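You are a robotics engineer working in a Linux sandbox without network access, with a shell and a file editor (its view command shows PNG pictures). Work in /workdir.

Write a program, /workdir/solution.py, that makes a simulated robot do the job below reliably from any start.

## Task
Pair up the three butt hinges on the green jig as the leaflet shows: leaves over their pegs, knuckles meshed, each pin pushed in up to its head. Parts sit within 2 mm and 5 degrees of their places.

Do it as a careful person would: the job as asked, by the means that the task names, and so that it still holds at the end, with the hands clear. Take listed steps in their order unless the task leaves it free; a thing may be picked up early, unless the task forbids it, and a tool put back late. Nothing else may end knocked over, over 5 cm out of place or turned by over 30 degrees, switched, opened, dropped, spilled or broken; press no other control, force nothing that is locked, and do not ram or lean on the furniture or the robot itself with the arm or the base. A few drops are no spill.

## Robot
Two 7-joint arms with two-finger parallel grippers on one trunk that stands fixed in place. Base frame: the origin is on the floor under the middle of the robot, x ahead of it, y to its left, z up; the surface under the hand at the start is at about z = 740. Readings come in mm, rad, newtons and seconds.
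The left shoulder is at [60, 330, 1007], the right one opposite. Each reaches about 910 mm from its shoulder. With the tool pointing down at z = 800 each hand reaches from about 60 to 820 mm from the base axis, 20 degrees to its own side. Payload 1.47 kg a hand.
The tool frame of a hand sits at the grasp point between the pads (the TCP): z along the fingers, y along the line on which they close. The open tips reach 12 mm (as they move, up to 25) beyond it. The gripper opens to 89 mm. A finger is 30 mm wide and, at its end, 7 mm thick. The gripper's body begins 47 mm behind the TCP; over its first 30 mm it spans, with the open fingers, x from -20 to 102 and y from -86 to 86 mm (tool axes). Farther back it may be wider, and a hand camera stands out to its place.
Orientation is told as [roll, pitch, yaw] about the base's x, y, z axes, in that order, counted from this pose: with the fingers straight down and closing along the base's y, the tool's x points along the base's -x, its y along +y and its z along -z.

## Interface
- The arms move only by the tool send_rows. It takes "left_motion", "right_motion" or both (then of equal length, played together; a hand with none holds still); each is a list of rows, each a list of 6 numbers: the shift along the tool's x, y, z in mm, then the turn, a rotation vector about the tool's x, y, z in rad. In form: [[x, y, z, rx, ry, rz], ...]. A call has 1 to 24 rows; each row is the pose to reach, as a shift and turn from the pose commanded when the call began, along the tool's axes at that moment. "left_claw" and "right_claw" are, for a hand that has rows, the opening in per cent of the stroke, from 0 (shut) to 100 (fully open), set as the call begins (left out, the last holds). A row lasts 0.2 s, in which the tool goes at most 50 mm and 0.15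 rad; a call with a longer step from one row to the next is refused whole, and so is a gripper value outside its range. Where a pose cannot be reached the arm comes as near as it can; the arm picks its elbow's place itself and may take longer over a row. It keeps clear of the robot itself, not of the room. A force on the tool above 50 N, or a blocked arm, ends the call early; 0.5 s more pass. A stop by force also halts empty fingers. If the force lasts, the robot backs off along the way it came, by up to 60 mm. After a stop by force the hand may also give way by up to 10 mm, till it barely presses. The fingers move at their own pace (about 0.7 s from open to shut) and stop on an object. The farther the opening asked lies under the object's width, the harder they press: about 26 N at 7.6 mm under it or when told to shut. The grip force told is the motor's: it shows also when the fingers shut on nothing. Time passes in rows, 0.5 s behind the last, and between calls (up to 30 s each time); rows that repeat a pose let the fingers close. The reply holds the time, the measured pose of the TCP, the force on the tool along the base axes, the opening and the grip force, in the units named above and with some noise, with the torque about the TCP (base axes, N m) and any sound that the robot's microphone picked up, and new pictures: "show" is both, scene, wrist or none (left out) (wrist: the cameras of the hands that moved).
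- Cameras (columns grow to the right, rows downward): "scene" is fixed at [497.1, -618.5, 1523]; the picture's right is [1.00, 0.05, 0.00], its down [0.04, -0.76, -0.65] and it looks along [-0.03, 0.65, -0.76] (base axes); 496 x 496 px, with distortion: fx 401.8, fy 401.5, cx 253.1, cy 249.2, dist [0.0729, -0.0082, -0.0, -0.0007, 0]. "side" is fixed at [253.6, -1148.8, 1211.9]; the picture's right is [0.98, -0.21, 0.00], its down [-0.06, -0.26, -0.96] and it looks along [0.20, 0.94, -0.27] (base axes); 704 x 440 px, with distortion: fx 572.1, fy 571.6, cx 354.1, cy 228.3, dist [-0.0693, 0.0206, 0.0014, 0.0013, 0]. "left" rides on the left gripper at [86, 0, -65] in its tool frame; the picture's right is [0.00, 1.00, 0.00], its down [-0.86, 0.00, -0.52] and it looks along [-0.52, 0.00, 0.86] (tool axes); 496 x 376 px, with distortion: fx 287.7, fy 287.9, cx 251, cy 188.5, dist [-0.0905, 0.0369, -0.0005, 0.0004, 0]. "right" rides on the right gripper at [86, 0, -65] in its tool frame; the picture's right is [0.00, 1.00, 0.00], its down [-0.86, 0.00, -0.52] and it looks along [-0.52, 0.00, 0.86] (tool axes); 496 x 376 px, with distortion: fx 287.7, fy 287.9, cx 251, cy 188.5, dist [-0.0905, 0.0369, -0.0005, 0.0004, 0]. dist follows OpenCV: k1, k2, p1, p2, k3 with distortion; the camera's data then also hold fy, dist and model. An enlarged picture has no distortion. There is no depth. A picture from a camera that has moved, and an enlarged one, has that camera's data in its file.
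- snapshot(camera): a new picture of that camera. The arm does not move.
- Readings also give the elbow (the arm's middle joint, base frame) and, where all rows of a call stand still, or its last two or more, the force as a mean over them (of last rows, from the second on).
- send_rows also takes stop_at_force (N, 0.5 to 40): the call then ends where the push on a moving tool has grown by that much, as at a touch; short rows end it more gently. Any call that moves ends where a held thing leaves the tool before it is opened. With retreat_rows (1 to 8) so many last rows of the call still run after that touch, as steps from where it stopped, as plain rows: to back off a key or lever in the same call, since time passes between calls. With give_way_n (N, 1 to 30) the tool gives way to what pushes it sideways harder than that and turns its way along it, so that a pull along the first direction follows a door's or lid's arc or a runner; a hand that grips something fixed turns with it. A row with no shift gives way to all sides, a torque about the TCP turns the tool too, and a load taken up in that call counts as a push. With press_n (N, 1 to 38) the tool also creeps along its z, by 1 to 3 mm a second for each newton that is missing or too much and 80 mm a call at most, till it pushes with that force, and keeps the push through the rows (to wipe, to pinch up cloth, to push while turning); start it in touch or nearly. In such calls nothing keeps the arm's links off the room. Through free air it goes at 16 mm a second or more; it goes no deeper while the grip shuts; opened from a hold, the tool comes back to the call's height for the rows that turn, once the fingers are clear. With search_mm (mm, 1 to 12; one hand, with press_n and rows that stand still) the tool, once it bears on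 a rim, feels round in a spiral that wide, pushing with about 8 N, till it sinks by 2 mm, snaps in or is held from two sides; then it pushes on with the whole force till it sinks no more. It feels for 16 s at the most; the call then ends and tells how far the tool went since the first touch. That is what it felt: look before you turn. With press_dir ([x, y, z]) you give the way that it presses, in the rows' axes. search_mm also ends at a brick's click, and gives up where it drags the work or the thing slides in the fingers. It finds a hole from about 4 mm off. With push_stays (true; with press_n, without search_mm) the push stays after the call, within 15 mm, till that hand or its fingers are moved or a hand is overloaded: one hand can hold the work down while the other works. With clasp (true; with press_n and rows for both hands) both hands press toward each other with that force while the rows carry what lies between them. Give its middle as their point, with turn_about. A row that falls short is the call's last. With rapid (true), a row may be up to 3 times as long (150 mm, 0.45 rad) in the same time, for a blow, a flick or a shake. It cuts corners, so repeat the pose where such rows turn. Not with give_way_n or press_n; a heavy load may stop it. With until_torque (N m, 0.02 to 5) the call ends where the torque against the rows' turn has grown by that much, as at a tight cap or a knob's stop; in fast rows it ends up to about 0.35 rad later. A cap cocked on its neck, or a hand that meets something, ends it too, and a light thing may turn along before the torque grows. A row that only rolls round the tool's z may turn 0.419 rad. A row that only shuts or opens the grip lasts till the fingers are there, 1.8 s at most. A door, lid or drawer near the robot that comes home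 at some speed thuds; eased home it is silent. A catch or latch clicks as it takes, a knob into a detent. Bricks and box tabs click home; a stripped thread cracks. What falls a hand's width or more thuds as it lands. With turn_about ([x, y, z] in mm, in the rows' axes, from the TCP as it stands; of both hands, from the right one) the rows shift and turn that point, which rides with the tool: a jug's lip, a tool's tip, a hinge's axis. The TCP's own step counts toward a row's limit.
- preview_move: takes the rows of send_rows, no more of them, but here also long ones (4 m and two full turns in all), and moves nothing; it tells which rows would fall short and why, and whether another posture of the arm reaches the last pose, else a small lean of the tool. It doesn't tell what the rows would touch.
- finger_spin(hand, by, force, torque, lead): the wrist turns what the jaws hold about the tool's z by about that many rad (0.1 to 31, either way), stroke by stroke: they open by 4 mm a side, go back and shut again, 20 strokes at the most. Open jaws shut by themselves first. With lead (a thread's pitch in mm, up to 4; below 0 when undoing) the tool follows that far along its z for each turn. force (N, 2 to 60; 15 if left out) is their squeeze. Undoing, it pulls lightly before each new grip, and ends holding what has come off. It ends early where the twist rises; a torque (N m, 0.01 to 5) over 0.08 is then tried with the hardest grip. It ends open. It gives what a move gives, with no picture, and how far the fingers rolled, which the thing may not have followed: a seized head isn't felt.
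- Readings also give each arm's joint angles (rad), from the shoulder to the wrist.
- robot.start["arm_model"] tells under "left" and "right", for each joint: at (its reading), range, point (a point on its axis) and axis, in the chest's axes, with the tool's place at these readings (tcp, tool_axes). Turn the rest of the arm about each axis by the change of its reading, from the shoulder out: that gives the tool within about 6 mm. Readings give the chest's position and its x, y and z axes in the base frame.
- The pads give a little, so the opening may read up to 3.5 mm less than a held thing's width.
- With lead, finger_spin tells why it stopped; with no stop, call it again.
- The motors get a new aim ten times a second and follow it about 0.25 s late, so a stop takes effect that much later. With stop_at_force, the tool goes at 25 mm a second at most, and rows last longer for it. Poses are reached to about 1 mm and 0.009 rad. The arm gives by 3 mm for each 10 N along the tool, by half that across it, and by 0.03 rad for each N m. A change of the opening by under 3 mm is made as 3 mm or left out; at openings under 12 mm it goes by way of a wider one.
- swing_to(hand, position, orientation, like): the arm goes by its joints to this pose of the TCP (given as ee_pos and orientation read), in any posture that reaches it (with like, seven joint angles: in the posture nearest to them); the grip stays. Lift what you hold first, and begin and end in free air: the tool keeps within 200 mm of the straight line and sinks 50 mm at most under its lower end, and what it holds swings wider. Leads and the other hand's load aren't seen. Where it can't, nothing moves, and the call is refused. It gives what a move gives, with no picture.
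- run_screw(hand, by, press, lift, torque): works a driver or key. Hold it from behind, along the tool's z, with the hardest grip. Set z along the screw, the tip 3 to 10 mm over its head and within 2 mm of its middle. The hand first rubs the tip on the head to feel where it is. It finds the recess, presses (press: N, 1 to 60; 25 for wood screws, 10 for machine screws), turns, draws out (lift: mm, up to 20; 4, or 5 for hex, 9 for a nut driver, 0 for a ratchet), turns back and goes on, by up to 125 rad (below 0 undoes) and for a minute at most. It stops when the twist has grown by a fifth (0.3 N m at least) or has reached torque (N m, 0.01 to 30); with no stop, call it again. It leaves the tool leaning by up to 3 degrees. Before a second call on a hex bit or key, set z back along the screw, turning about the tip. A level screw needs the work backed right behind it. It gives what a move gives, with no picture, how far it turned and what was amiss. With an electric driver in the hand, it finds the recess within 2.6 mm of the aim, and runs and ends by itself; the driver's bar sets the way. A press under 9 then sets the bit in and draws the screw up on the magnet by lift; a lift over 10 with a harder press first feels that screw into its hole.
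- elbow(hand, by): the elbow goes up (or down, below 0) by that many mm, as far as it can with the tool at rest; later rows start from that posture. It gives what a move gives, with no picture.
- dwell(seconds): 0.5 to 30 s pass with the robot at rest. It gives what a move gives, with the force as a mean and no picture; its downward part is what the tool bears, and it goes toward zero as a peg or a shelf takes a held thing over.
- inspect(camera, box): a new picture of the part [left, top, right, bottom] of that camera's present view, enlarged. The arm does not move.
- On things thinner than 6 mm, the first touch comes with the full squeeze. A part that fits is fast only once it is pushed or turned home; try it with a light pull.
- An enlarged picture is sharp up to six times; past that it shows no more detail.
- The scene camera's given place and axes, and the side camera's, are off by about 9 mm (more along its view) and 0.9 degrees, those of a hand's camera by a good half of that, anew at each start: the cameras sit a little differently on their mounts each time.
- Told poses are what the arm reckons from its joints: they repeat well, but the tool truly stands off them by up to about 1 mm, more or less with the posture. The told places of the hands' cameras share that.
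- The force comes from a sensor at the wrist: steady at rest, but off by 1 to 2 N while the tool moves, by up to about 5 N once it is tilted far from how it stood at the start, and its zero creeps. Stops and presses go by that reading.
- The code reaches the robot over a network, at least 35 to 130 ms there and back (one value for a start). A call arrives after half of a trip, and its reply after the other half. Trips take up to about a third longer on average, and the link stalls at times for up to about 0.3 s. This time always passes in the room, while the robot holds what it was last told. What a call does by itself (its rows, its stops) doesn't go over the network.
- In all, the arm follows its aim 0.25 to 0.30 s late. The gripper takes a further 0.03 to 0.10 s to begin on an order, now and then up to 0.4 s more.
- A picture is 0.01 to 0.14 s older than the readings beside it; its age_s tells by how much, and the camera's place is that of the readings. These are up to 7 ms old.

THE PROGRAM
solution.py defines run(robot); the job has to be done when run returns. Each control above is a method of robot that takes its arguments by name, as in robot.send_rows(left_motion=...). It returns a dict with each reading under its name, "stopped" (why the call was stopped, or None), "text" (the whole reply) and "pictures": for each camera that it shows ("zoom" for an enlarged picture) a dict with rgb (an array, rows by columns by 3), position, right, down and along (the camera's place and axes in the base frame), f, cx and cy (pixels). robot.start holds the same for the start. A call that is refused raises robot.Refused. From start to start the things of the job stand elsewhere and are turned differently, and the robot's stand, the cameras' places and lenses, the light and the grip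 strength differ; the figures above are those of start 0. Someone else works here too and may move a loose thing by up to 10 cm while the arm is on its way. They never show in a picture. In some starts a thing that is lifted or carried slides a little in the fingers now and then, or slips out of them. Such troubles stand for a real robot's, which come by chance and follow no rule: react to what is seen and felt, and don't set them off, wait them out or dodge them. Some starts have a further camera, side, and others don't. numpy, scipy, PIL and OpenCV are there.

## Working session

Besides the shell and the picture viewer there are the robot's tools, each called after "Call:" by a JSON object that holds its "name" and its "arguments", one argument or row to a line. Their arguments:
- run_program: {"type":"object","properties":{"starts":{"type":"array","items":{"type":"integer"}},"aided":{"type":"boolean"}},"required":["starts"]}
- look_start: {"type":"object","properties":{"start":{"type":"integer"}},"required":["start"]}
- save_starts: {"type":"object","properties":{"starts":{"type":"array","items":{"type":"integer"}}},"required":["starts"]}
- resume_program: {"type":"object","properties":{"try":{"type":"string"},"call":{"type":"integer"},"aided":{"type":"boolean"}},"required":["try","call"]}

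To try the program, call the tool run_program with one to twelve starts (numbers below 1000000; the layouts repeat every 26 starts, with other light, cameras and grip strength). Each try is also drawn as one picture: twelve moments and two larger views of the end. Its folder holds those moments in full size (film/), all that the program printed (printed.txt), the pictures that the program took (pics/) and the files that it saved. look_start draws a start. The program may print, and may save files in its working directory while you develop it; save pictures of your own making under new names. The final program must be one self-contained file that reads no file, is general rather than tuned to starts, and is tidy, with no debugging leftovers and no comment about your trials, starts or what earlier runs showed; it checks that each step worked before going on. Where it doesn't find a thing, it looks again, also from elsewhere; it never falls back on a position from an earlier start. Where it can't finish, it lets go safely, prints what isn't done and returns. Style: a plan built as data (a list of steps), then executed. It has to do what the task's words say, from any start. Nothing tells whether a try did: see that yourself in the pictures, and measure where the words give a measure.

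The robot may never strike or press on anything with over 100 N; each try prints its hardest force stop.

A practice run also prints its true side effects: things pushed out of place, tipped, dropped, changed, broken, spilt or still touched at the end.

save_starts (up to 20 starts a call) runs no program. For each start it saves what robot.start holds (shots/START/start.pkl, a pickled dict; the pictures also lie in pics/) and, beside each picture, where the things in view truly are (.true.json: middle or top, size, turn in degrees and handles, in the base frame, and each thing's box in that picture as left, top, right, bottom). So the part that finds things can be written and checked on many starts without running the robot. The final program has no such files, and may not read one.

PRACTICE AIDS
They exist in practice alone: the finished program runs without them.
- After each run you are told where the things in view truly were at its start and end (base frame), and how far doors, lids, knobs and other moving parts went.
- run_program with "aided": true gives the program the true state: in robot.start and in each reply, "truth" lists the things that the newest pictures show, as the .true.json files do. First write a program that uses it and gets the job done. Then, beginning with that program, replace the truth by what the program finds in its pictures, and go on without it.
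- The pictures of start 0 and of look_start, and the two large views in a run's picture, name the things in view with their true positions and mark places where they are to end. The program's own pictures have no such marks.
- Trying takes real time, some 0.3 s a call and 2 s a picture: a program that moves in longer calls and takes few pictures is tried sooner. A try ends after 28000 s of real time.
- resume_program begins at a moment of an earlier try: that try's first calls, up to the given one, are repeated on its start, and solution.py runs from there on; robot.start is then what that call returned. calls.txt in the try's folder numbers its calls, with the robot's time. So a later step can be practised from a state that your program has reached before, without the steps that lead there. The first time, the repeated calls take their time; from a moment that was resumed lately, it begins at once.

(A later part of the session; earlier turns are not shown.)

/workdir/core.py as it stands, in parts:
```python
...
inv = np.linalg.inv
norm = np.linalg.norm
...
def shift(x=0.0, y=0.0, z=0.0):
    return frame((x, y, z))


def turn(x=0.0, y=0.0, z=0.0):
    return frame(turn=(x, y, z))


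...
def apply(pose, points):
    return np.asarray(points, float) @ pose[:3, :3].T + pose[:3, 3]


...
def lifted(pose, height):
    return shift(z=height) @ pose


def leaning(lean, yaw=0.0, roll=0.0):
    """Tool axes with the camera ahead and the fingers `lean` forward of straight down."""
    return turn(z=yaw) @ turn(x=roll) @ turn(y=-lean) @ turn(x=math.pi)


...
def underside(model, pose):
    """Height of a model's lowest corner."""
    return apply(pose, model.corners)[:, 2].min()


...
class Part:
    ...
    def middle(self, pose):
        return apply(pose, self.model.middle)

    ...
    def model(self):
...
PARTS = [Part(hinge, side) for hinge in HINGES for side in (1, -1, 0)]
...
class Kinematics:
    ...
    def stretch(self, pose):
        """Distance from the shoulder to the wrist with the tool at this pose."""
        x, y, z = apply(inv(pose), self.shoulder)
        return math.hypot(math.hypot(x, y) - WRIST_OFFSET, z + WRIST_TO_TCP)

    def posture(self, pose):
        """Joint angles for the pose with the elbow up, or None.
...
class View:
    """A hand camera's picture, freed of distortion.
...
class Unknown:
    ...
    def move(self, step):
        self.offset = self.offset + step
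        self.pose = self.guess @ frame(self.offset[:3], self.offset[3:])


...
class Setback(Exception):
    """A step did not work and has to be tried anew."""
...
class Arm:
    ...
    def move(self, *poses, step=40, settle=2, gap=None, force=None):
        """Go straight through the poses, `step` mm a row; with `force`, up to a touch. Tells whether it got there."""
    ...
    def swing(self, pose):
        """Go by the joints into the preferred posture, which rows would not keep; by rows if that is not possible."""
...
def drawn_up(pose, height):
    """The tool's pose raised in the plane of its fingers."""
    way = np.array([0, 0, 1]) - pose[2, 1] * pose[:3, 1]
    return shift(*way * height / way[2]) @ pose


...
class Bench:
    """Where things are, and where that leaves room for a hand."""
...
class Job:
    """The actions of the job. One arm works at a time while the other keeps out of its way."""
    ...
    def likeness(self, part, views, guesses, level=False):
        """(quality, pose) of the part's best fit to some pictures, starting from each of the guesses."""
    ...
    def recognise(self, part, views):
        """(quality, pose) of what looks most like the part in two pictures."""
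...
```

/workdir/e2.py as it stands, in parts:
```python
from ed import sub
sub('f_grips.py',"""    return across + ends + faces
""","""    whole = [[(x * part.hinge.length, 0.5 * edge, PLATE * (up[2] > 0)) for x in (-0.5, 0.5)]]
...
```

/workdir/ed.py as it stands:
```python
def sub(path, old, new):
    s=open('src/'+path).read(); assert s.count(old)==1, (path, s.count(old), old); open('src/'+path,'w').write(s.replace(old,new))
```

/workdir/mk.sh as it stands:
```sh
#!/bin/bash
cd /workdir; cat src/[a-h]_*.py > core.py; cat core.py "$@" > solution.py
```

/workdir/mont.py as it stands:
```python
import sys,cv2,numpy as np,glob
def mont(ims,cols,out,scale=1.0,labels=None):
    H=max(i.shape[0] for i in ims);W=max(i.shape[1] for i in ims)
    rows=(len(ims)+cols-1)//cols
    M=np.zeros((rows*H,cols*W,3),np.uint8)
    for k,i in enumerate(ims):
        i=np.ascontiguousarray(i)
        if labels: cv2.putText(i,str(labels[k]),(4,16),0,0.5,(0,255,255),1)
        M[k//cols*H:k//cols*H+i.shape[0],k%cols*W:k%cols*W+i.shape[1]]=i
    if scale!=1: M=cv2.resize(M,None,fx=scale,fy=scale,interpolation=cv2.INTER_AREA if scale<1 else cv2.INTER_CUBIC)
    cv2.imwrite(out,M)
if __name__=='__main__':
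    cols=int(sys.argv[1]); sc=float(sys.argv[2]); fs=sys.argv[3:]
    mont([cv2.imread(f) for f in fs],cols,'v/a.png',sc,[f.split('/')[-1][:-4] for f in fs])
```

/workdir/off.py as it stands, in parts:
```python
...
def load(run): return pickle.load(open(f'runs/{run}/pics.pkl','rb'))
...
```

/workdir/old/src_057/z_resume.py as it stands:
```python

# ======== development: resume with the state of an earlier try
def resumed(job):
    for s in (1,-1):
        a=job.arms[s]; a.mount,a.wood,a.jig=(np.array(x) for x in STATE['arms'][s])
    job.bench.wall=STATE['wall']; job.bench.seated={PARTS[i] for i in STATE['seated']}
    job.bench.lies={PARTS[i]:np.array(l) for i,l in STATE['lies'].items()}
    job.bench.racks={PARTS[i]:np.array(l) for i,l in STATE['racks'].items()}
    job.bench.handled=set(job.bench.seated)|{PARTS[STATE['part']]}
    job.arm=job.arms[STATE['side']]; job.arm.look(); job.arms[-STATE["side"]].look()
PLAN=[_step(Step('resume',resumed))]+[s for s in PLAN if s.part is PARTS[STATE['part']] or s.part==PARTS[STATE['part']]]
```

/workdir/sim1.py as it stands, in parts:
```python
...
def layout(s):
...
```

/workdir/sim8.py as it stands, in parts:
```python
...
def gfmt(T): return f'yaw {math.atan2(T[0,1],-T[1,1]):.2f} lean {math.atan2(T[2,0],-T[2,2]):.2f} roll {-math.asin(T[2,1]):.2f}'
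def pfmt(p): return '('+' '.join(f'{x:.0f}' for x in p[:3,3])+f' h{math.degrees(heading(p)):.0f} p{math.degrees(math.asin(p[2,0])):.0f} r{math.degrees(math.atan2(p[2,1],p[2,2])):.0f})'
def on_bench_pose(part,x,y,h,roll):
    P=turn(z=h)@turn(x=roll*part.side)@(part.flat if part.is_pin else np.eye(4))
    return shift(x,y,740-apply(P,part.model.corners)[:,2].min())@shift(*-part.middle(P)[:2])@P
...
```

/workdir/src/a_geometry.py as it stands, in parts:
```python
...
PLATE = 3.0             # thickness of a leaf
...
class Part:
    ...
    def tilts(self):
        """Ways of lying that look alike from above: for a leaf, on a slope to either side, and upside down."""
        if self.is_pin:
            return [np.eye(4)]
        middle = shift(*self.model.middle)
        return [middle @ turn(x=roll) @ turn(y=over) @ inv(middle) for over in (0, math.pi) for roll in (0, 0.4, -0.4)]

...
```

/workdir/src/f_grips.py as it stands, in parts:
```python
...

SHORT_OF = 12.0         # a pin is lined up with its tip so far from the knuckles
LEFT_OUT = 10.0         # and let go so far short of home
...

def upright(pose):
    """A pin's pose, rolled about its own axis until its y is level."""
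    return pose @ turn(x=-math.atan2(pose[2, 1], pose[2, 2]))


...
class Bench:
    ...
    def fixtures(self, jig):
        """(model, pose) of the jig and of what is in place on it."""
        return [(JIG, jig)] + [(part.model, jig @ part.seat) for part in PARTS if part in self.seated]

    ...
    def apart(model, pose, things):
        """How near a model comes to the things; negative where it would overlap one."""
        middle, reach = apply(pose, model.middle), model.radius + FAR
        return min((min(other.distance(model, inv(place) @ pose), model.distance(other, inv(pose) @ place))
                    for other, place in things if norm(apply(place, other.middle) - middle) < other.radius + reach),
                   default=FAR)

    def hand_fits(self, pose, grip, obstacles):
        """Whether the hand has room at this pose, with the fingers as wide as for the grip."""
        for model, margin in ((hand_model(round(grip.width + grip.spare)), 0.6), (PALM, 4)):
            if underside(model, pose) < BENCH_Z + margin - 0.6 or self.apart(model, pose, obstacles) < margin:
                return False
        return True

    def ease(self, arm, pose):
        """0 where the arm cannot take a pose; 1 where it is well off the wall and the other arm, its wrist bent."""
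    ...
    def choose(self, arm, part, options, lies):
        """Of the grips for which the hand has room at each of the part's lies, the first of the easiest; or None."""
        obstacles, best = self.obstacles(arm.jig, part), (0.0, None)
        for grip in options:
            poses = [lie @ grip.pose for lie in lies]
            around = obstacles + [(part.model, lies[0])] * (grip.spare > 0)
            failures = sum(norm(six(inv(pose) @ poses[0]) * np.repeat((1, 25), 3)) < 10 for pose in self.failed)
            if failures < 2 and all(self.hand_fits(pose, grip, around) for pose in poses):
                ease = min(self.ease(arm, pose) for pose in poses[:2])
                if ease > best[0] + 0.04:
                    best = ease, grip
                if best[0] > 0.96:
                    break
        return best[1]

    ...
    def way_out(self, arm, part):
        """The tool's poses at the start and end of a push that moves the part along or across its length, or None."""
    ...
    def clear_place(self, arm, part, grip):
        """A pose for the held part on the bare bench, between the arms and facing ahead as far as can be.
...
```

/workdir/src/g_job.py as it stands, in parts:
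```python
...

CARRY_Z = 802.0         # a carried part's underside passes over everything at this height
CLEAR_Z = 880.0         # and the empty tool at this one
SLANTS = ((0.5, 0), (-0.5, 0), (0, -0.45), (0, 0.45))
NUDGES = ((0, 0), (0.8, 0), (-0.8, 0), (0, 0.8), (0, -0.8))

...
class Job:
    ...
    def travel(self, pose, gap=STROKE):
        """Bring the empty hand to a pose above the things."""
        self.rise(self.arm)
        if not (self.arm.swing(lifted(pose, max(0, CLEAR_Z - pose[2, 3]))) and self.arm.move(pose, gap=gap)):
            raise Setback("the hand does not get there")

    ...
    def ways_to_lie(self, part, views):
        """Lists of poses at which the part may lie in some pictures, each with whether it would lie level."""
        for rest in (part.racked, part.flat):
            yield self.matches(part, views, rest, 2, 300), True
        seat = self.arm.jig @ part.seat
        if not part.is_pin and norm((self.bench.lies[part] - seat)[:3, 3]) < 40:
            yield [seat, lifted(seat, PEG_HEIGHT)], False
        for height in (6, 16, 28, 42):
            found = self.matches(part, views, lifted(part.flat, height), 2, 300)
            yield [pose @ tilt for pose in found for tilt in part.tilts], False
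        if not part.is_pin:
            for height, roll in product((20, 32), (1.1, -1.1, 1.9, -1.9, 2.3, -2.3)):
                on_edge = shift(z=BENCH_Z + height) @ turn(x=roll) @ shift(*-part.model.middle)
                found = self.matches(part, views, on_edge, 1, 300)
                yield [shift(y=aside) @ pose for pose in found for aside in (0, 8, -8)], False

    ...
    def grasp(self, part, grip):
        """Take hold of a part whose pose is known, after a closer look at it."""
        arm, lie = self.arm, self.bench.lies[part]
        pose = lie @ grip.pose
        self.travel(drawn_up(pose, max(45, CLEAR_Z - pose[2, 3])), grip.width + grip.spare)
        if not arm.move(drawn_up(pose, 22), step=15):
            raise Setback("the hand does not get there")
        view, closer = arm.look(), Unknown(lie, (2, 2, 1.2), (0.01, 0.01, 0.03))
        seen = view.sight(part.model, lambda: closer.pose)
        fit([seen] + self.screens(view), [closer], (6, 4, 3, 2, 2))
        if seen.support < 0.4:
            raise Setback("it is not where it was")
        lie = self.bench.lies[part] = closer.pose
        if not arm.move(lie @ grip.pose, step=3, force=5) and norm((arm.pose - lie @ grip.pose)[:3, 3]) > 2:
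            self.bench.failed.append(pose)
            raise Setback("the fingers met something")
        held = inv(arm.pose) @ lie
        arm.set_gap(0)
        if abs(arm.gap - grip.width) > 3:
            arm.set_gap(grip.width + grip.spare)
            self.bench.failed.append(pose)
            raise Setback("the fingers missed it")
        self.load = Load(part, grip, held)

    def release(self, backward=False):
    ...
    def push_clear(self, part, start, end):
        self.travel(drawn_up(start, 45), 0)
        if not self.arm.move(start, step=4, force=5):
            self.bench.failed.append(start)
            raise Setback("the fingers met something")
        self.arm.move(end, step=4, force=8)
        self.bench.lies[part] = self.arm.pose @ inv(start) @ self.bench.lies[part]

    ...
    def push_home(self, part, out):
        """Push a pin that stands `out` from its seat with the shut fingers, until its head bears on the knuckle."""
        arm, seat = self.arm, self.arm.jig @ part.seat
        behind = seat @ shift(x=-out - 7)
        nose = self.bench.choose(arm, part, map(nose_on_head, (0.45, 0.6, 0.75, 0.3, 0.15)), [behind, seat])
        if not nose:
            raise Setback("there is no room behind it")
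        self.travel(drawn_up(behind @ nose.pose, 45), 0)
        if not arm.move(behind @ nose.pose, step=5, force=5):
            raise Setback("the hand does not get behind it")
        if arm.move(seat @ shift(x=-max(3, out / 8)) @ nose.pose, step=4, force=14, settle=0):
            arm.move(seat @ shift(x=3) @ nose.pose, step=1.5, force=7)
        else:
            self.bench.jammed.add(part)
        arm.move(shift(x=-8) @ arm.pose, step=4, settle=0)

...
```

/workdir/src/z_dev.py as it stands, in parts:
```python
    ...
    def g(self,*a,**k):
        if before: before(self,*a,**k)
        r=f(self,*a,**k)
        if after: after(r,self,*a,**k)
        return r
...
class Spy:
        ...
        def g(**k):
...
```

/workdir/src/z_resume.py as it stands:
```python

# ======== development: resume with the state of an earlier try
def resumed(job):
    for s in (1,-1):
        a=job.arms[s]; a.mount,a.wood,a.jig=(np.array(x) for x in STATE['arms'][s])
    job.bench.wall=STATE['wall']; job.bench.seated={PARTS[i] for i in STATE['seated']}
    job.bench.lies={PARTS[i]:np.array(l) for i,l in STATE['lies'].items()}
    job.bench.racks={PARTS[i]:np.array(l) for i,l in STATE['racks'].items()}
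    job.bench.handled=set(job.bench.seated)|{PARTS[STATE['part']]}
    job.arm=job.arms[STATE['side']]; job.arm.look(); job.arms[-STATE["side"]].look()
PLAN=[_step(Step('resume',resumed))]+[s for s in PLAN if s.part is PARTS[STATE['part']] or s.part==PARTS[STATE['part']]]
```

```bash
cd /workdir && cat off.py | head -40; ls sim*.py; sed -n 1,80p sim9.py
```

```text
import pickle,glob,time
from core import *
import core
from dbg import draw,tname
from mont import mont
np.set_printoptions(precision=2,suppress=True,linewidth=200)
class R: start=pickle.load(open('shots/0/start.pkl','rb'))
def fmt(v): return 'None' if v is None else '['+' '.join(f'{x:.1f}' for x in v[:3])+'|'+' '.join(f'{1000*x:.0f}' for x in v[3:])+']'
def load(run): return pickle.load(open(f'runs/{run}/pics.pkl','rb'))
def state(p):
    job=Job(R); a=job.arm=job.arms[p['side']]
    a.mount,a.wood,a.jig,a.gap=p['mount'],p['wood'],p['jig'],p['gap']; a.reading=p['pose']
    job.bench.seated={PARTS[i] for i in p['seated']}; job.bench.lies={PARTS[i]:l for i,l in p['lies'].items()}
    view=View(p['pic'],p['gap'],p['mount']); a.look=lambda:view
    if p['load']: part=PARTS[p['load'][0]]; job.load=Load(part,fitting_grips(part)[0],p['load'][1])
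    return job,view
def truth(p,part):
    return next((t for t in p['truth'] or [] if t['name']==tname(part)),None)
FITS=[]
_fit=core.fit
def fit(s,u,*a,**k):
    r=_fit(s,u,*a,**k); FITS.append((s,u)); return r
core.fit=fit
sim1.py
sim2.py
sim3.py
sim4.py
sim5.py
sim6.py
sim7.py
sim8.py
sim9.py
# random flat / upside-down lies on the bare bench: which grips are found, and does the put-down lead on
from sim8 import *
rng=np.random.default_rng(int(sys.argv[1]))
for n in range(int(sys.argv[2])):
    s=int(rng.integers(13)); job=layout(s); b=job.bench; k=int(rng.integers(9)); part=PARTS[k]
    b.seated=set(PARTS[:k]); jig=job.arms[1].jig
    a,c=part.middle(b.racks[part]),part.middle(jig@part.seat)
    over=part.side!=0 and rng.random()<.5
    while True:
        p=a+(c-a)*rng.uniform(0,1)+np.r_[rng.normal(0,35,2),0]
        P=on_bench_pose(part,p[0],p[1],rng.normal(0,1.0)+over*math.pi,(math.pi+math.atan(9/part.hinge.width)*.95)*over)
        others=b.fixtures(jig)+[(q.rack,l) for q,l in b.racks.items()]
        if 0<b.apart(part.model,P,others)<(4 if rng.random()<.5 else 30): break
    b.lies[part]=P; o=f'{s} {str(part)[:11]} {pfmt(P)}: '; t=time.time()
    for rnd in range(4):
        first=part.side or -1
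        for choice,side in product((b.fitting_grip,b.righting_grip,b.any_grip),(first,-first)):
            arm=job.arms[side]
            if g:=choice(arm,part): break
        if not g: o+='NO GRIP'; break
        o+=f'{choice.__name__[:3]}-{arm.name[0]}({b.ease(arm,b.lies[part]@g.pose):.1f}) '
        if choice==b.fitting_grip: break
        try: Q=b.clear_place(arm,part,g)
        except Setback as e: o+='NO PLACE'; break
        up=sets_right(part,g); m=part.middle(Q); o+=f'[{m[0]:.0f} {m[1]:.0f} h{math.degrees(heading(Q)):.0f}] '
        b.lies[part]=on_bench_pose(part,m[0],m[1],heading(Q),0 if up else math.pi+math.atan(9/part.hinge.width)*.9)
    print(o,f'{time.time()-t:.0f}s',flush=True)
```

```bash
cd /workdir && sed -n 1,60p sim8.py; nproc; cat > t53.py <<'E'
from sim8 import *
exec(open('src/z_state.py').read())
job=Job(R); arm=job.arms[-1]
k=arm.kinematics
for z in (778,800,830,860,880):
    P0=shift(661.4,-227.1,777.6)@leaning(0,-2.59,-0.68)
    P=drawn_up(P0,z-777.6); a=k.posture(P)
    print(z,P[:3,3],round(k.stretch(P)),a)
    P=lifted(P0,z-777.6); a=k.posture(P)
    print('   ',P[:3,3],round(k.stretch(P)),a)
E
python3 t53.py
```

```text
from sim1 import *
import time,sys
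def gfmt(T): return f'yaw {math.atan2(T[0,1],-T[1,1]):.2f} lean {math.atan2(T[2,0],-T[2,2]):.2f} roll {-math.asin(T[2,1]):.2f}'
def pfmt(p): return '('+' '.join(f'{x:.0f}' for x in p[:3,3])+f' h{math.degrees(heading(p)):.0f} p{math.degrees(math.asin(p[2,0])):.0f} r{math.degrees(math.atan2(p[2,1],p[2,2])):.0f})'
def on_bench_pose(part,x,y,h,roll):
    P=turn(z=h)@turn(x=roll*part.side)@(part.flat if part.is_pin else np.eye(4))
    return shift(x,y,740-apply(P,part.model.corners)[:,2].min())@shift(*-part.middle(P)[:2])@P
if __name__=='__main__':
  job=layout(5); b=job.bench
  for p in PARTS: arm=job.arms[1 if p.side>0 else -1]; assert b.fitting_grip(arm,p) is fitting_grips(p)[0] or True
  for part in (PARTS[0],PARTS[7],PARTS[6],PARTS[2]):
    for roll in ((0,math.pi+math.atan(9/part.hinge.width)*1.02) if part.side else (0,)):
      for h in (0,1.5,3.1,-1.5):
        b.lies[part]=on_bench_pose(part,520,30,h,roll); t=time.time()
        for choice,side in product((b.fitting_grip,b.righting_grip,b.any_grip),(1,-1)):
            arm=job.arms[side]
            if g:=choice(arm,part): break
        o=f'{part} r{roll:.1f} h{h}: '
        if g:
            o+=f'{choice.__name__} {arm.name} {gfmt(b.lies[part]@g.pose)} w {g.width:.0f} sp {g.spare} ease {b.ease(arm,b.lies[part]@g.pose):.2f}'
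            if choice!=b.fitting_grip:
                try: P=b.clear_place(arm,part,g); o+=f' -> {pfmt(P)} {gfmt(P@g.pose)} q {arm.kinematics.posture(P@g.pose)}'
                except Setback as e: o+=str(e)
        print(o,f'{time.time()-t:.0f}s',flush=True)
    b.lies[part]=b.racks[part]
2
778 [ 661.57 -227.38  778.00] 613 [-0.06  1.05  0.04  1.05  0.52  1.47  2.39]
    [ 661.40 -227.10  778.00] 613 [-0.06  1.05  0.04  1.05  0.52  1.47  2.39]
800 [ 670.89 -242.53  800.00] 623 [-0.08  1.07  0.04  0.95  0.51  1.56  2.41]
    [ 661.40 -227.10  800.00] 613 [-0.06  1.01  0.04  1.05  0.52  1.50  2.41]
830 [ 683.61 -263.19  830.00] 639 [-0.11  1.14  0.04  0.73  0.50  1.70  2.45]
    [ 661.40 -227.10  830.00] 614 [-0.06  0.97  0.03  1.04  0.52  1.55  2.43]
860 [ 696.32 -283.85  860.00] 657 None
    [ 661.40 -227.10  860.00] 616 [-0.06  0.94  0.03  1.02  0.52  1.60  2.46]
880 [ 704.79 -297.63  880.00] 670 None
    [ 661.40 -227.10  880.00] 619 [-0.06  0.92  0.03  0.99  0.52  1.64  2.48]
```

```bash
cd /workdir && cp -r src old/src_058 && python3 - <<'E'
from ed import sub
sub('g_job.py','''        arm, lie = self.arm, self.bench.lies[part]
        pose = lie @ grip.pose
        self.travel(drawn_up(pose, max(45, CLEAR_Z - pose[2, 3])), grip.width + grip.spare)
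        if not arm.move(drawn_up(pose, 22), step=15):
            raise Setback("the hand does not get there")
''','''        arm, lie = self.arm, self.bench.lies[part]
        pose = lie @ grip.pose
        self.bench.failed.append(pose)      # until the part is in the fingers
        self.travel(in_the_clear(drawn_up(pose, RUN_UP)), grip.width + grip.spare)
        if not arm.move(drawn_up(pose, RUN_UP), drawn_up(pose, 22), step=15):
            raise Setback("the hand does not get there")
''')
sub('g_job.py','''> 2:
            self.bench.failed.append(pose)
            raise Setback("the fingers met something")''','''> 2:
            raise Setback("the fingers met something")''')
sub('g_job.py','''            self.bench.failed.append(pose)
            raise Setback("the fingers missed it")
''','''            raise Setback("the fingers missed it")
        self.bench.failed.pop()
''')
sub('g_job.py','''self.arm.swing(lifted(pose, max(0, CLEAR_Z - pose[2, 3])))''','''self.arm.swing(in_the_clear(pose))''')
sub('g_job.py','''        self.travel(drawn_up(start, 45), 0)
        if not self.arm.move(start, step=4, force=5):
            self.bench.failed.append(start)
            raise Setback("the fingers met something")
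''','''        self.bench.failed.append(start)     # until the fingers are behind the part
        self.travel(drawn_up(start, RUN_UP), 0)
        if not self.arm.move(start, step=4, force=5):
            raise Setback("the fingers met something")
        self.bench.failed.pop()
''')
sub('g_job.py','drawn_up(behind @ nose.pose, 45)','drawn_up(behind @ nose.pose, RUN_UP)')
sub('g_job.py','''CARRY_Z = 802.0         # a carried part's underside passes over everything at this height
CLEAR_Z = 880.0         # and the empty tool at this one
''','')
sub('f_grips.py','''SHORT_OF = 12.0 ''','''CARRY_Z = 802.0         # a carried part's underside passes over everything at this height
CLEAR_Z = 880.0         # and the empty tool at this one
RUN_UP = 45.0           # the hand comes down the last so much in the plane of its fingers
SHORT_OF = 12.0 ''')
sub('f_grips.py','''def upright(pose):''','''def in_the_clear(pose):
    """The tool's pose, raised if need be so that it passes over everything."""
    return lifted(pose, max(0, CLEAR_Z - pose[2, 3]))


def upright(pose):''')
sub('f_grips.py','''                if ease > best[0] + 0.04:
                    best = ease, grip
''','''                if ease > best[0] + 0.04 and arm.kinematics.stretch(in_the_clear(drawn_up(poses[0], RUN_UP))) < 642:
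                    best = ease, grip
''')
E
./mk.sh; cat sim1.py | head -40; sed -n 1,60p t45.py; cat src/z_drop.py
```

```text
import json,glob,pickle
from core import *
from dbg import tname
np.set_printoptions(precision=2,suppress=True,linewidth=200,floatmode='fixed',sign=' ')
class R: start=pickle.load(open('shots/0/start.pkl','rb'))
JIGS={0:(614,40),1:(664,-10),2:(614,-10),3:(664,90),4:(664,-60),5:(714,40),6:(664,-10),7:(664,90),8:(664,-60),9:(714,40),10:(614,-10),11:(614,-10),12:(614,90)}
def layout(s):
    T={}
    for f in glob.glob(f'shots/{s}/pics/*.true.json'):
        d=json.load(open(f)); d=d if isinstance(d,list) else d.get('things',d)
        for t in d: T[t['name']]=t
    job=Job(R); jig=shift(*JIGS[s],740)
    for a in job.arms.values(): a.jig=jig
    job.bench.wall=jig[1,3]+549
    for p in PARTS:
        t=T[tname(p)]; P=turn(z=math.radians(t['yaw']+(-90 if p.side>0 else 90)))@p.racked
        P=shift(*(np.array(t['centre'])-p.middle(P))[:2])@P
        job.bench.lies[p]=job.bench.racks[p]=P
    return job
def way(job,arm,a,b,corners,name):
    K=arm.kinematics; qa,qb=K.posture(a),K.posture(b)
    if qa is None or qb is None: print(name,'NONE'); return
    F=[K.forward(q) for q in np.linspace(qa,qb,15)]
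    h=np.array([apply(f[0],corners)[:,2].min() for f in F])
    room=min(job.bench.wall-f[1][3:,1].max() for f in F)
    eas=min(LEAFLET.solids[0].distance(apply(inv(arm.jig)@f[0],np.vstack([corners,PALM.corners]))) for f in F)
    print(f'{name:12s}',f'dip {min(h[0],h[-1])-h.min():3.0f} low {h.min():.0f} up {h.max()-max(h[0],h[-1]):3.0f} room {room:3.0f} easel {eas:.0f}',qa[[1,4,5]],qb[[1,4,5]])
if __name__=='__main__':
  for s in (0,2,4,5,6,8,11):
    job=layout(s); print('#',s)
    for p in PARTS:
        arm=job.arm=job.arms[1 if p.side>0 else -1]
        g=job.bench.choose_grip(arm,p,True)
        if g is None: print(p,'no grip'); continue
        job.load=Load(p,g,inv(g.pose))
        seat=arm.jig@p.seat@(shift(-p.hinge.length-12) if p.is_pin else np.eye(4))
        corners=np.vstack([apply(inv(g.pose),p.model.corners),hand_model(40).corners])
        way(job,arm,job.overhead(job.bench.lies[p])@g.pose,job.overhead(seat)@g.pose,corners,str(p)[:11])
        job.bench.seated.add(p)
import pickle,cv2,numpy as np,sys,glob,importlib
C=importlib.import_module(sys.argv[1]); globals().update({k:v for k,v in vars(C).items() if not k.startswith('__')})
from types import SimpleNamespace as NS
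np.set_printoptions(precision=2,suppress=True,linewidth=200)
def tname(p): return str(p).replace('pin','button-head pin')
def mkjob(p):
    j=Job.__new__(Job); j.bench=Bench(); j.bench.seated={PARTS[i] for i in p['seated']}; j.bench.lies={PARTS[i]:l for i,l in p['lies'].items()}
    j.arm=NS(jig=p['jig'],wood=p['wood']); return j
V=lambda p: View(p['pic'],p['gap'],p['mount'])
R=dict(held=[],seat=[],true=[],false=[],grasp=[])
for d in sorted(glob.glob('runs/05[0-46]_*')):
    try: P=pickle.load(open(d+'/pics.pkl','rb'))
    except Exception: continue
    nf=0
    for i,p in enumerate(P):
        if 'dist' not in p['pic']: continue
        T={t['name']:t for t in p['truth'] or []}
        if p['who']=='measure_load' and p['load'] and p['load'][0] in (2,5):
            view=V(p); part=PARTS[p['load'][0]]
            hold=Unknown(p['load'][1],(3,1,2),(0.03,0.06,0.02))
            s=Sighting(view,part.model,lambda: view.from_tool@hold.pose)
            fit([s,view.sight_hand()],[hold]); R['held'].append((s.support,d,p['call'],hold.offset[0]))
        if p['who']=='check':
            for k in (2,5):
                part=PARTS[k]; t=T.get(tname(part))
                seat=p['jig']@part.seat
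                if t and norm((np.array(t['centre'])-part.middle(seat))[1:])<5 and abs(p['pose'][1,3]-seat[1,3])<20 and k-1 in p['seated'] and abs(t['centre'][0]-part.middle(seat)[0])<20:
                    j=mkjob(p); view=V(p); sups=[]
                    f0=C.fit
                    def f(s,u,*a):
                        f0(s,u,*a)
                        if s[0].model is part.model: sups.append(s[0].support)
                    C.fit=f
                    try: o=j.seat_offset([view],part)
                    finally: C.fit=f0
                    lt=T[tname(PARTS[k-2])]['centre'][0]
                    R['seat'].append((max(sups,default=0),d,p['call'],None if o is None else o[0]-(t['centre'][0]-lt+7-0.5)))
        if p['who']=='examine' and i+1<len(P) and P[i+1]['who']=='examine' and P[i-1]['who']!='examine':
            views=[V(p),V(P[i+1])]; cam=views[0].camera; spot=(apply(cam,(0,0,230))+apply(views[1].camera,(0,0,230)))/2
            for k in (2,5):
                part=PARTS[k]; t=T.get(tname(part)); j=mkjob(p)
                if t and norm((np.array(t['centre'])-spot)[:2])<25 and part not in j.bench.seated:
                    q,pose=j.recognise(part,views); R['true'].append((q,d,p['call'],None if pose is None else norm(part.middle(pose)-t['centre'])))
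                elif (not t or norm((np.array(t['centre'])-spot)[:2])>170) and nf<2 and (p['call']*7+k)%5==0:
                    nf+=1
                    q,pose=j.recognise(part,views)
                    if pose is None or not t or norm(part.middle(pose)-t['centre'])>12: R['false'].append((q,d,p['call'],str(part)))
pickle.dump(R,open(f't45_{sys.argv[1]}.pkl','wb'))
for k,v in R.items():
    if v:
        v.sort(key=lambda o:o[0]*(-1 if k=='false' else 1)); print(k,len(v),np.array([o[0] for o in v[:12]]),'median',np.median([o[0] for o in v]).round(2))
print('seat x err',np.percentile([o[3] for o in R['seat'] if o[3] is not None],[0,5,50,95,100]),sum(o[3] is None for o in R['seat']))
print('true err',np.percentile([o[3] for o in R['true'] if o[3] is not None],[50,95,100]))

# ======== development: deliberate drops
RNG=[None]; TRIED=set(); PHASE={}
P_DROP=0.8
def phase_for(job):
    if RNG[0] is None: RNG[0]=np.random.default_rng(int(abs(job.arm.robot.start['left_ee_pos'][0]*10+SEED)))
    part=job.load.part
    if part not in TRIED:
        TRIED.add(part)
        if RNG[0].random()<P_DROP: PHASE[part]=RNG[0].choice(PHASES)
    return PHASE.get(part)
def drop(job):
    part=job.load.part; log('SETBACK INJECT',PHASE.pop(part),part,'at',part.middle(job.load_pose()).round())
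    job.arm.set_gap(job.load.grip.width+14); job.arm.set_gap(0); job.feel_load()
    log('SETBACK INJECT still held')
_co=Job.carry_over
def carry_over(job,pose):
    ph=phase_for(job)
    if ph=='mid':
        a=job.at_height(job.load_pose(),CARRY_Z); d=six(inv(a)@job.at_height(pose,CARRY_Z))*RNG[0].uniform(0.15,0.95)
        _co(job,a@frame(d[:3],d[3:])); drop(job)
    _co(job,pose)
    if ph=='over': drop(job)
Job.carry_over=carry_over
_lu=Job.line_up
def line_up(job,*a):
    _lu(job,*a)
    if phase_for(job)=='lined': drop(job)
Job.line_up=line_up
SEED=3; PHASES=['mid']*6+['over','lined']
```

```bash
cd /workdir && python3 - <<'E'
from ed import sub
sub('f_grips.py','''            if failures < 2 and all(self.hand_fits(pose, grip, around) for pose in poses):
''','''            in_reach = arm.kinematics.stretch(in_the_clear(drawn_up(poses[0], RUN_UP))) < 642
            if in_reach and failures < 2 and all(self.hand_fits(pose, grip, around) for pose in poses):
''')
sub('f_grips.py',''' and arm.kinematics.stretch(in_the_clear(drawn_up(poses[0], RUN_UP))) < 642:
                    best''',''':
                    best''')
E
./mk.sh; cat > t54.py <<'E'
# random slanted lies: can the chosen grip be approached?
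from sim8 import *
rng=np.random.default_rng(int(sys.argv[1]))
for n in range(int(sys.argv[2])):
    s=int(rng.integers(13)); job=layout(s); b=job.bench; k=int(rng.choice([0,1,3,4,6,7])); part=PARTS[k]
    b.seated=set(PARTS[:k]); jig=job.arms[1].jig
    a,c=part.middle(b.racks[part]),part.middle(jig@part.seat)
    while True:
        p=a+(c-a)*rng.uniform(0,1)+np.r_[rng.normal(0,35,2),0]
        P=on_bench_pose(part,p[0],p[1],rng.normal(0,0.8),rng.choice([-1,1])*rng.uniform(0.4,2.6))
        others=b.fixtures(jig)+[(q.rack,l) for q,l in b.racks.items()]
        if 0<b.apart(part.model,P,others)<1.5: break
    b.lies[part]=P; o=f'{s} {str(part)[:11]} {pfmt(P)}: '; t=time.time()
    first=part.side or -1
    for choice,side in product((b.fitting_grip,b.righting_grip,b.any_grip),(first,-first)):
        arm=job.arms[side]
        if g:=choice(arm,part): break
    if not g: print(o,'NO GRIP',any(b.way_out(job.arms[s],part) for s in (1,-1)),flush=True); continue
    T=P@g.pose; K=arm.kinematics
    qs=[K.posture(x) for x in (in_the_clear(drawn_up(T,45)),drawn_up(T,45),T)]
    old=K.posture(drawn_up(T,max(45,880-T[2,3])))
    o+=f'{choice.__name__[:3]}-{arm.name[0]}({b.ease(arm,T):.1f}) {gfmt(T)} old {old is not None} new {all(q is not None for q in qs)}'
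    if all(q is not None for q in qs): o+=f' dq {np.ptp(qs,axis=0).max():.2f}'
    if choice!=b.fitting_grip:
        try: Q=b.clear_place(arm,part,g); o+=' '+gfmt(Q@g.pose)+f' hi {K.posture(lifted(Q@g.pose,880-underside(part.model,Q))) is not None}'
        except Setback as e: o+=' NO PLACE'
    print(o,f'{time.time()-t:.0f}s',flush=True)
E
export OMP_NUM_THREADS=1 OPENBLAS_NUM_THREADS=1; (timeout 540 python3 t54.py 1 80 > t54a.log &  timeout 540 python3 t54.py 2 80 > t54b.log; wait); cat t54?.log | wc -l; grep -h "False\|NO " t54?.log; grep -ho "dq [0-9.]*" t54?.log | sort | tail -5;  grep -ho "[0-9]*s$" t54?.log | sort -n | tail -5
```

```text
160
1 brass two-k (638 -263 750 h52 p0 r-135):  NO GRIP True
1 brass three (616 130 751 h30 p0 r139): any-l(1.0) yaw 0.53 lean 0.30 roll 0.51 old False new True dq 0.29 yaw -0.00 lean 0.20 roll -0.00 hi True 8s
10 steel two-k (557 10 750 h-27 p0 r-135): any-r(1.0) yaw -0.48 lean 0.30 roll -0.44 old False new True dq 0.36 yaw -0.00 lean 0.20 roll -0.00 hi True 7s
2 steel two-k (574 -284 741 h53 p0 r-35): any-r(1.0) yaw -2.22 lean -0.00 roll -0.61 old False new True dq 0.34 yaw 2.14 lean 1.15 roll -0.00 hi True 11s
dq 0.43
dq 0.43
dq 0.44
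dq 0.56
dq 5.48
14s
16s
16s
19s
21s
```

```bash
cd /workdir && cat > t55.py <<'E'
import pickle,cv2,numpy as np,sys,glob,time
import core as C
from core import *
from types import SimpleNamespace as NS
def tname(p): return str(p).replace('pin','button-head pin')
def mkjob(p):
    j=Job.__new__(Job); j.bench=Bench(); j.bench.seated={PARTS[i] for i in p['seated']}; j.bench.lies={PARTS[i]:l for i,l in p['lies'].items()}
    j.arm=NS(jig=p['jig'],wood=p['wood']); return j
V=lambda p: View(p['pic'],p['gap'],p['mount'])
cases=[]
for d in sorted(glob.glob('runs/0[3-6]*')):
    try: P=pickle.load(open(d+'/pics.pkl','rb'))
    except Exception: continue
    for i,p in enumerate(P):
        if p['who']=='confirm' and P[i-1]['who']=='examine' and P[i-2]['who']=='examine' and p.get('truth') and 'mount' in p:
            Q=P[i-2:i+1]+[q for q in P[i+1:i+2] if q['who']=='confirm']
            T={t['name']:t for q in Q for t in q['truth'] or []}
            cam=V(p).camera; spot=apply(cam,(0,0,230))
            c=[(norm((np.array(T[tname(x)]['centre'])-spot)[:2]),k) for k,x in enumerate(PARTS) if tname(x) in T and k not in p['seated']]
            if c and min(c)[0]<20 and not PARTS[min(c)[1]].is_pin:
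                k=min(c)[1]; cases.append((d,p['call'],k,T[tname(PARTS[k])],[{a:q[a] for a in ('pic','gap','mount','seated','lies','jig','wood')} for q in Q]))
pickle.dump(cases,open('t55.pkl','wb'))
print(len(cases)); print(sorted(c[3]['tilt'] for c in cases))
E
python3 t55.py
```

```text
94
[0, 0, 0, 0, 0, 0, 0, 0, 0, 0, 0, 0, 0, 0, 0, 0, 0, 0, 0, 0, 0, 0, 0, 0, 0, 0, 0, 0, 0, 0, 0, 0, 0, 0, 0, 0, 0, 0, 0, 0, 0, 0, 0, 0, 0, 0, 0, 0, 0, 0, 0, 0, 0, 0, 0, 0, 0, 0, 0, 0, 0, 0, 0, 0, 3, 4, 16, 22, 26, 26, 43, 43, 43, 43, 47, 47, 56, 158, 158, 158, 158, 158, 158, 164, 164, 164, 165, 166, 166, 166, 167, 167, 167, 179]
```

```bash
cd /workdir && cat > t56.py <<'E'
import pickle,cv2,numpy as np,sys,glob,time
import core as C
from core import *
from types import SimpleNamespace as NS
def mkjob(p):
    j=Job.__new__(Job); j.bench=Bench(); j.bench.seated={PARTS[i] for i in p['seated']}; j.bench.lies={PARTS[i]:l for i,l in p['lies'].items()}
    j.arm=NS(jig=p['jig'],wood=p['wood']); return j
V=lambda p: View(p['pic'],p['gap'],p['mount'])
cases=pickle.load(open('t55.pkl','rb'))
cases=[c for c in cases if c[3]['tilt']>2]+[c for c in cases if c[3]['tilt']<=2][::6]
def tilts(part,z):
    m=shift(*part.model.middle[:2],z)
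    return [m@turn(x=r)@turn(y=o)@inv(m) for o in (0,math.pi) for r in (0,.4,-.4)]
for d,call,k,t,Q in cases[int(sys.argv[1])::2]:
    part=PARTS[k]; j=mkjob(Q[0]); views=[V(q) for q in Q]
    q,pose=j.recognise(part,views[:2])
    def err(q,pose):
        if pose is None: return 'None'
        e=norm(part.middle(pose)-t['centre']); tl=math.degrees(math.acos(np.clip(pose[2,2],-1,1)))
        return f"q{q:.2f} e{e:4.1f} t{tl:4.0f}"+('!' if e>3 or abs(tl-t['tilt'])>12 else ' ')
    o=f"{d[5:]} {call} {k} tilt {t['tilt']} | {err(q,pose)}"
    if pose is not None:
      for z in (6,1.5):
        best=0,pose
        for _ in range(3): best=max(best,j.likeness(part,views,[best[1]@x for x in tilts(part,z)]),key=itemgetter(0))
        o+=' | '+err(*best)
    print(o,flush=True)
E
export OMP_NUM_THREADS=1 OPENBLAS_NUM_THREADS=1; (timeout 560 python3 t56.py 0 > t56a.log &  timeout 560 python3 t56.py 1 > t56b.log; wait); sort t56?.log
```

```text
040_start27 134 1 tilt 158 | q0.87 e 0.9 t 160  | q0.80 e 0.8 t 161  | q0.80 e 0.8 t 161 
040_start27 151 1 tilt 158 | q0.83 e 1.6 t 163  | q0.80 e 0.8 t 161  | q0.80 e 0.8 t 161 
040_start27 58 0 tilt 26 | q0.47 e15.0 t   5! | q0.39 e11.3 t  14! | q0.39 e13.0 t   5!
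040_start27 74 0 tilt 26 | q0.54 e 3.0 t  14! | q0.74 e 1.8 t  27  | q0.75 e 1.7 t  26 
040_start29 39 0 tilt 0 | q0.76 e 0.9 t   0  | q0.73 e 0.8 t   0  | q0.73 e 0.8 t   0 
040_start29 394 6 tilt 22 | q0.76 e 1.0 t  20  | q0.73 e 0.8 t  22  | q0.73 e 0.9 t  22 
040_start29 536 7 tilt 164 | q0.89 e 1.4 t 164  | q0.89 e 1.4 t 166  | q0.90 e 1.4 t 166 
040_start29 564 7 tilt 164 | q0.80 e 4.7 t   0! | q0.87 e 1.2 t 165  | q0.86 e 1.1 t 165 
040_start29 593 7 tilt 0 | q0.88 e 1.0 t   0  | q0.87 e 1.1 t   1  | q0.87 e 1.1 t   1 
040_start34 209 3 tilt 3 | q0.89 e 0.9 t   3  | q0.86 e 1.4 t   3  | q0.86 e 1.4 t   3 
040_start34 58 0 tilt 4 | q0.87 e 1.4 t   4  | q0.82 e 1.6 t   4  | q0.82 e 1.8 t   4 
040_start35 1195 7 tilt 166 | q0.83 e 1.7 t 169  | q0.83 e 1.1 t 167  | q0.83 e 1.1 t 168 
040_start35 124 1 tilt 167 | q0.86 e 0.2 t 168  | q0.84 e 1.3 t 164  | q0.84 e 0.4 t 169 
040_start35 58 0 tilt 0 | q0.86 e 1.7 t   1  | q0.82 e 1.7 t   0  | q0.82 e 1.7 t   0 
040_start35 686 7 tilt 166 | q0.83 e 2.6 t 169  | q0.82 e 1.0 t 168  | q0.82 e 1.1 t 168 
040_start35 96 1 tilt 179 | q0.91 e 0.9 t 179  | q0.86 e 1.0 t 179  | q0.86 e 0.9 t 178 
041_start35 17 7 tilt 166 | q0.84 e 2.3 t 172  | q0.80 e 0.9 t 168  | q0.80 e 1.0 t 168 
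041_start35 45 7 tilt 164 | q0.85 e 0.9 t 163  | q0.81 e 1.0 t 163  | q0.81 e 1.0 t 163 
042_start27 17 1 tilt 158 | q0.85 e 0.9 t 160  | q0.80 e 0.9 t 162  | q0.80 e 0.9 t 162 
043_start27 17 1 tilt 158 | q0.84 e 0.9 t 161  | q0.79 e 0.9 t 162  | q0.79 e 0.9 t 162 
043_start27 34 1 tilt 158 | q0.82 e 0.8 t 162  | q0.79 e 0.9 t 162  | q0.79 e 0.9 t 162 
043_start27 52 1 tilt 158 | q0.85 e 0.9 t 160  | q0.81 e 0.9 t 161  | q0.81 e 0.9 t 161 
044_start28 56 0 tilt 0 | q0.82 e 0.8 t   0  | q0.76 e 0.8 t   1  | q0.76 e 0.7 t   0 
044_start33 106 1 tilt 0 | q0.93 e 0.7 t   0  | q0.83 e 0.6 t   0  | q0.83 e 0.6 t   0 
045_start59 112 1 tilt 47 | q0.58 e 1.9 t  35! | q0.57 e 1.8 t 160! | q0.54 e 1.9 t  53 
045_start59 129 1 tilt 47 | q0.58 e 4.4 t  33! | q0.82 e 1.8 t  48  | q0.82 e 1.8 t  48 
045_start59 86 1 tilt 0 | q0.92 e 1.4 t   0  | q0.80 e 1.7 t   1  | q0.80 e 1.6 t   1 
049_start52 147 1 tilt 0 | q0.88 e 2.1 t   0  | q0.65 e 4.2 t   1! | q0.65 e 4.2 t   1!
051_start78 67 1 tilt 0 | q0.94 e 0.8 t   0  | q0.84 e 0.9 t   1  | q0.83 e 0.6 t   0 
052_start81 311 6 tilt 56 | q0.80 e 1.0 t  56  | q0.79 e 1.3 t  56  | q0.79 e 1.3 t  56 
052_start89 61 0 tilt 0 | q0.81 e 0.9 t   0  | q0.76 e 1.1 t   1  | q0.77 e 1.1 t   1 
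053_start114 253 6 tilt 0 | q0.89 e 0.6 t   0  | q0.86 e 0.9 t   0  | q0.86 e 0.9 t   1 
054_start130 123 1 tilt 167 | q0.87 e 1.3 t 171  | q0.90 e 1.0 t 169  | q0.89 e 1.0 t 169 
054_start130 150 1 tilt 167 | q0.92 e 1.4 t 171  | q0.92 e 1.2 t 169  | q0.91 e 1.2 t 169 
054_start130 95 1 tilt 165 | q0.88 e 0.9 t 167  | q0.82 e 0.7 t 166  | q0.82 e 0.7 t 166 
054_start134 196 4 tilt 16 | q0.89 e 1.2 t  16  | q0.78 e 1.5 t  16  | q0.78 e 1.5 t  16 
057_start73 45 0 tilt 0 | q0.75 e 1.1 t   0  | q0.73 e 1.0 t   2  | q0.75 e 0.9 t   1 
060_start43 11 4 tilt 43 | q0.68 e 1.0 t  37  | q0.81 e 0.8 t  43  | q0.81 e 0.8 t  43 
060_start43 26 4 tilt 43 | q0.73 e 7.7 t 138! | q0.77 e 8.6 t 138! | q0.78 e 0.9 t  43 
060_start43 41 4 tilt 43 | q0.77 e 8.2 t 137! | q0.76 e 8.4 t 138! | q0.79 e 0.9 t  43 
060_start43 56 4 tilt 43 | q0.67 e 4.0 t  56! | q0.65 e 1.2 t  37  | q0.81 e 0.8 t  44 
```

```bash
cd /workdir && python3 - <<'E'
from ed import sub
sub('a_geometry.py','''        middle = shift(*self.model.middle)
        return [middle @ turn(x=roll) @ turn(y=over) @ inv(middle) for over in (0, math.pi) for roll in (0, 0.4, -0.4)]''','''        plate = shift(*self.model.middle[:2], PLATE / 2)
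        return [plate @ turn(x=roll) @ turn(y=over) @ inv(plate) for over in (0, math.pi) for roll in (0, 0.4, -0.4)]''')
E
./mk.sh; sed -i 's/for z in (6,1.5)/for z in (1.5,)/' t56.py; export OMP_NUM_THREADS=1 OPENBLAS_NUM_THREADS=1; (timeout 560 python3 t56.py 0 > t56c.log &  timeout 560 python3 t56.py 1 > t56d.log; wait); sort t56[cd].log
```

```text
040_start27 134 1 tilt 158 | q0.84 e 1.1 t 162  | q0.79 e 0.8 t 161 
040_start27 151 1 tilt 158 | q0.84 e 1.5 t 162  | q0.80 e 0.8 t 161 
040_start27 58 0 tilt 26 | q0.47 e15.0 t   5! | q0.39 e13.0 t   5!
040_start27 74 0 tilt 26 | q0.54 e 3.0 t  14! | q0.75 e 1.7 t  26 
040_start29 39 0 tilt 0 | q0.76 e 0.9 t   0  | q0.73 e 0.8 t   0 
040_start29 394 6 tilt 22 | q0.73 e 0.9 t  23  | q0.73 e 0.8 t  22 
040_start29 536 7 tilt 164 | q0.89 e 1.3 t 164  | q0.90 e 1.4 t 166 
040_start29 564 7 tilt 164 | q0.80 e 4.7 t   0! | q0.86 e 1.1 t 165 
040_start29 593 7 tilt 0 | q0.88 e 1.0 t   0  | q0.87 e 1.1 t   1 
040_start34 209 3 tilt 3 | q0.89 e 0.9 t   3  | q0.86 e 1.4 t   3 
040_start34 58 0 tilt 4 | q0.87 e 1.4 t   4  | q0.82 e 1.8 t   4 
040_start35 1195 7 tilt 166 | q0.83 e 1.6 t 169  | q0.83 e 1.1 t 167 
040_start35 124 1 tilt 167 | q0.84 e 0.5 t 170  | q0.84 e 0.4 t 169 
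040_start35 58 0 tilt 0 | q0.86 e 1.7 t   1  | q0.82 e 1.7 t   0 
040_start35 686 7 tilt 166 | q0.84 e 2.7 t 169  | q0.82 e 1.0 t 168 
040_start35 96 1 tilt 179 | q0.86 e 0.8 t 179  | q0.86 e 0.9 t 178 
041_start35 17 7 tilt 166 | q0.84 e 1.9 t 169  | q0.80 e 1.0 t 168 
041_start35 45 7 tilt 164 | q0.85 e 2.5 t 171  | q0.82 e 0.5 t 166 
042_start27 17 1 tilt 158 | q0.83 e 0.9 t 162  | q0.79 e 0.9 t 162 
043_start27 17 1 tilt 158 | q0.82 e 1.0 t 162  | q0.79 e 0.9 t 162 
043_start27 34 1 tilt 158 | q0.81 e 0.8 t 162  | q0.79 e 0.9 t 162 
043_start27 52 1 tilt 158 | q0.84 e 0.9 t 162  | q0.81 e 0.9 t 161 
044_start28 56 0 tilt 0 | q0.82 e 0.8 t   0  | q0.76 e 0.7 t   0 
044_start33 106 1 tilt 0 | q0.93 e 0.7 t   0  | q0.83 e 0.6 t   0 
045_start59 112 1 tilt 47 | q0.54 e 4.6 t  32! | q0.76 e 1.8 t  47 
045_start59 129 1 tilt 47 | q0.47 e14.0 t 172! | q0.35 e12.1 t 174!
045_start59 86 1 tilt 0 | q0.92 e 1.4 t   0  | q0.80 e 1.6 t   1 
049_start52 147 1 tilt 0 | q0.88 e 2.1 t   0  | q0.65 e 4.2 t   1!
051_start78 67 1 tilt 0 | q0.94 e 0.8 t   0  | q0.83 e 0.6 t   0 
052_start81 311 6 tilt 56 | q0.80 e 1.0 t  56  | q0.79 e 1.3 t  56 
052_start89 61 0 tilt 0 | q0.81 e 0.9 t   0  | q0.77 e 1.1 t   1 
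053_start114 253 6 tilt 0 | q0.89 e 0.6 t   0  | q0.86 e 0.9 t   1 
054_start130 123 1 tilt 167 | q0.87 e 1.4 t 171  | q0.89 e 1.0 t 169 
054_start130 150 1 tilt 167 | q0.92 e 1.4 t 171  | q0.91 e 1.2 t 169 
054_start130 95 1 tilt 165 | q0.89 e 0.9 t 167  | q0.82 e 0.7 t 166 
054_start134 196 4 tilt 16 | q0.89 e 1.2 t  16  | q0.78 e 1.5 t  16 
057_start73 45 0 tilt 0 | q0.75 e 1.1 t   0  | q0.75 e 0.9 t   1 
060_start43 11 4 tilt 43 | q0.76 e 0.8 t  43  | q0.81 e 0.8 t  43 
060_start43 26 4 tilt 43 | q0.73 e 7.7 t 138! | q0.78 e 0.9 t  43 
060_start43 41 4 tilt 43 | q0.77 e 8.2 t 137! | q0.79 e 0.9 t  43 
060_start43 56 4 tilt 43 | q0.67 e 4.0 t  56! | q0.81 e 0.8 t  44 
```

```bash
cd /workdir && python3 - <<'E'
from ed import sub
sub('g_job.py','(1.1, -1.1, 1.9, -1.9, 2.3, -2.3)','(0.7, -0.7, 1.1, -1.1, 1.9, -1.9, 2.3, -2.3)')
E
./mk.sh; sed -i 's/^cases=\[c for.*/cases=[c for c in cases if 10<c[3]["tilt"]<150]/' t56.py; export OMP_NUM_THREADS=1 OPENBLAS_NUM_THREADS=1; time (timeout 560 python3 t56.py 0 > t56c.log &  timeout 560 python3 t56.py 1 > t56d.log; wait); sort t56[cd].log
```

```text
040_start27 58 0 tilt 26 | q0.47 e15.0 t   5! | q0.39 e13.0 t   5!
040_start27 74 0 tilt 26 | q0.54 e 3.0 t  14! | q0.75 e 1.7 t  26 
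040_start29 394 6 tilt 22 | q0.75 e 0.9 t  23  | q0.73 e 0.9 t  22 
045_start59 112 1 tilt 47 | q0.54 e 4.6 t  32! | q0.76 e 1.8 t  47 
045_start59 129 1 tilt 47 | q0.52 e 2.9 t  42  | q0.83 e 1.8 t  48 
052_start81 311 6 tilt 56 | q0.80 e 1.0 t  56  | q0.79 e 1.3 t  56 
054_start134 196 4 tilt 16 | q0.89 e 1.2 t  16  | q0.78 e 1.5 t  16 
060_start43 11 4 tilt 43 | q0.76 e 0.8 t  43  | q0.81 e 0.8 t  43 
060_start43 26 4 tilt 43 | q0.75 e 0.8 t  43  | q0.78 e 0.9 t  43 
060_start43 41 4 tilt 43 | q0.77 e 8.2 t 137! | q0.79 e 0.9 t  43 
060_start43 56 4 tilt 43 | q0.85 e 0.9 t  44  | q0.81 e 0.8 t  44 
real	1m23.016s
user	2m40.581s
sys	0m0.359s
```

```bash
cd /workdir && ./mk.sh src/z_dev.py src/z_state.py src/z_resume.py
```

```text
(no output)
```

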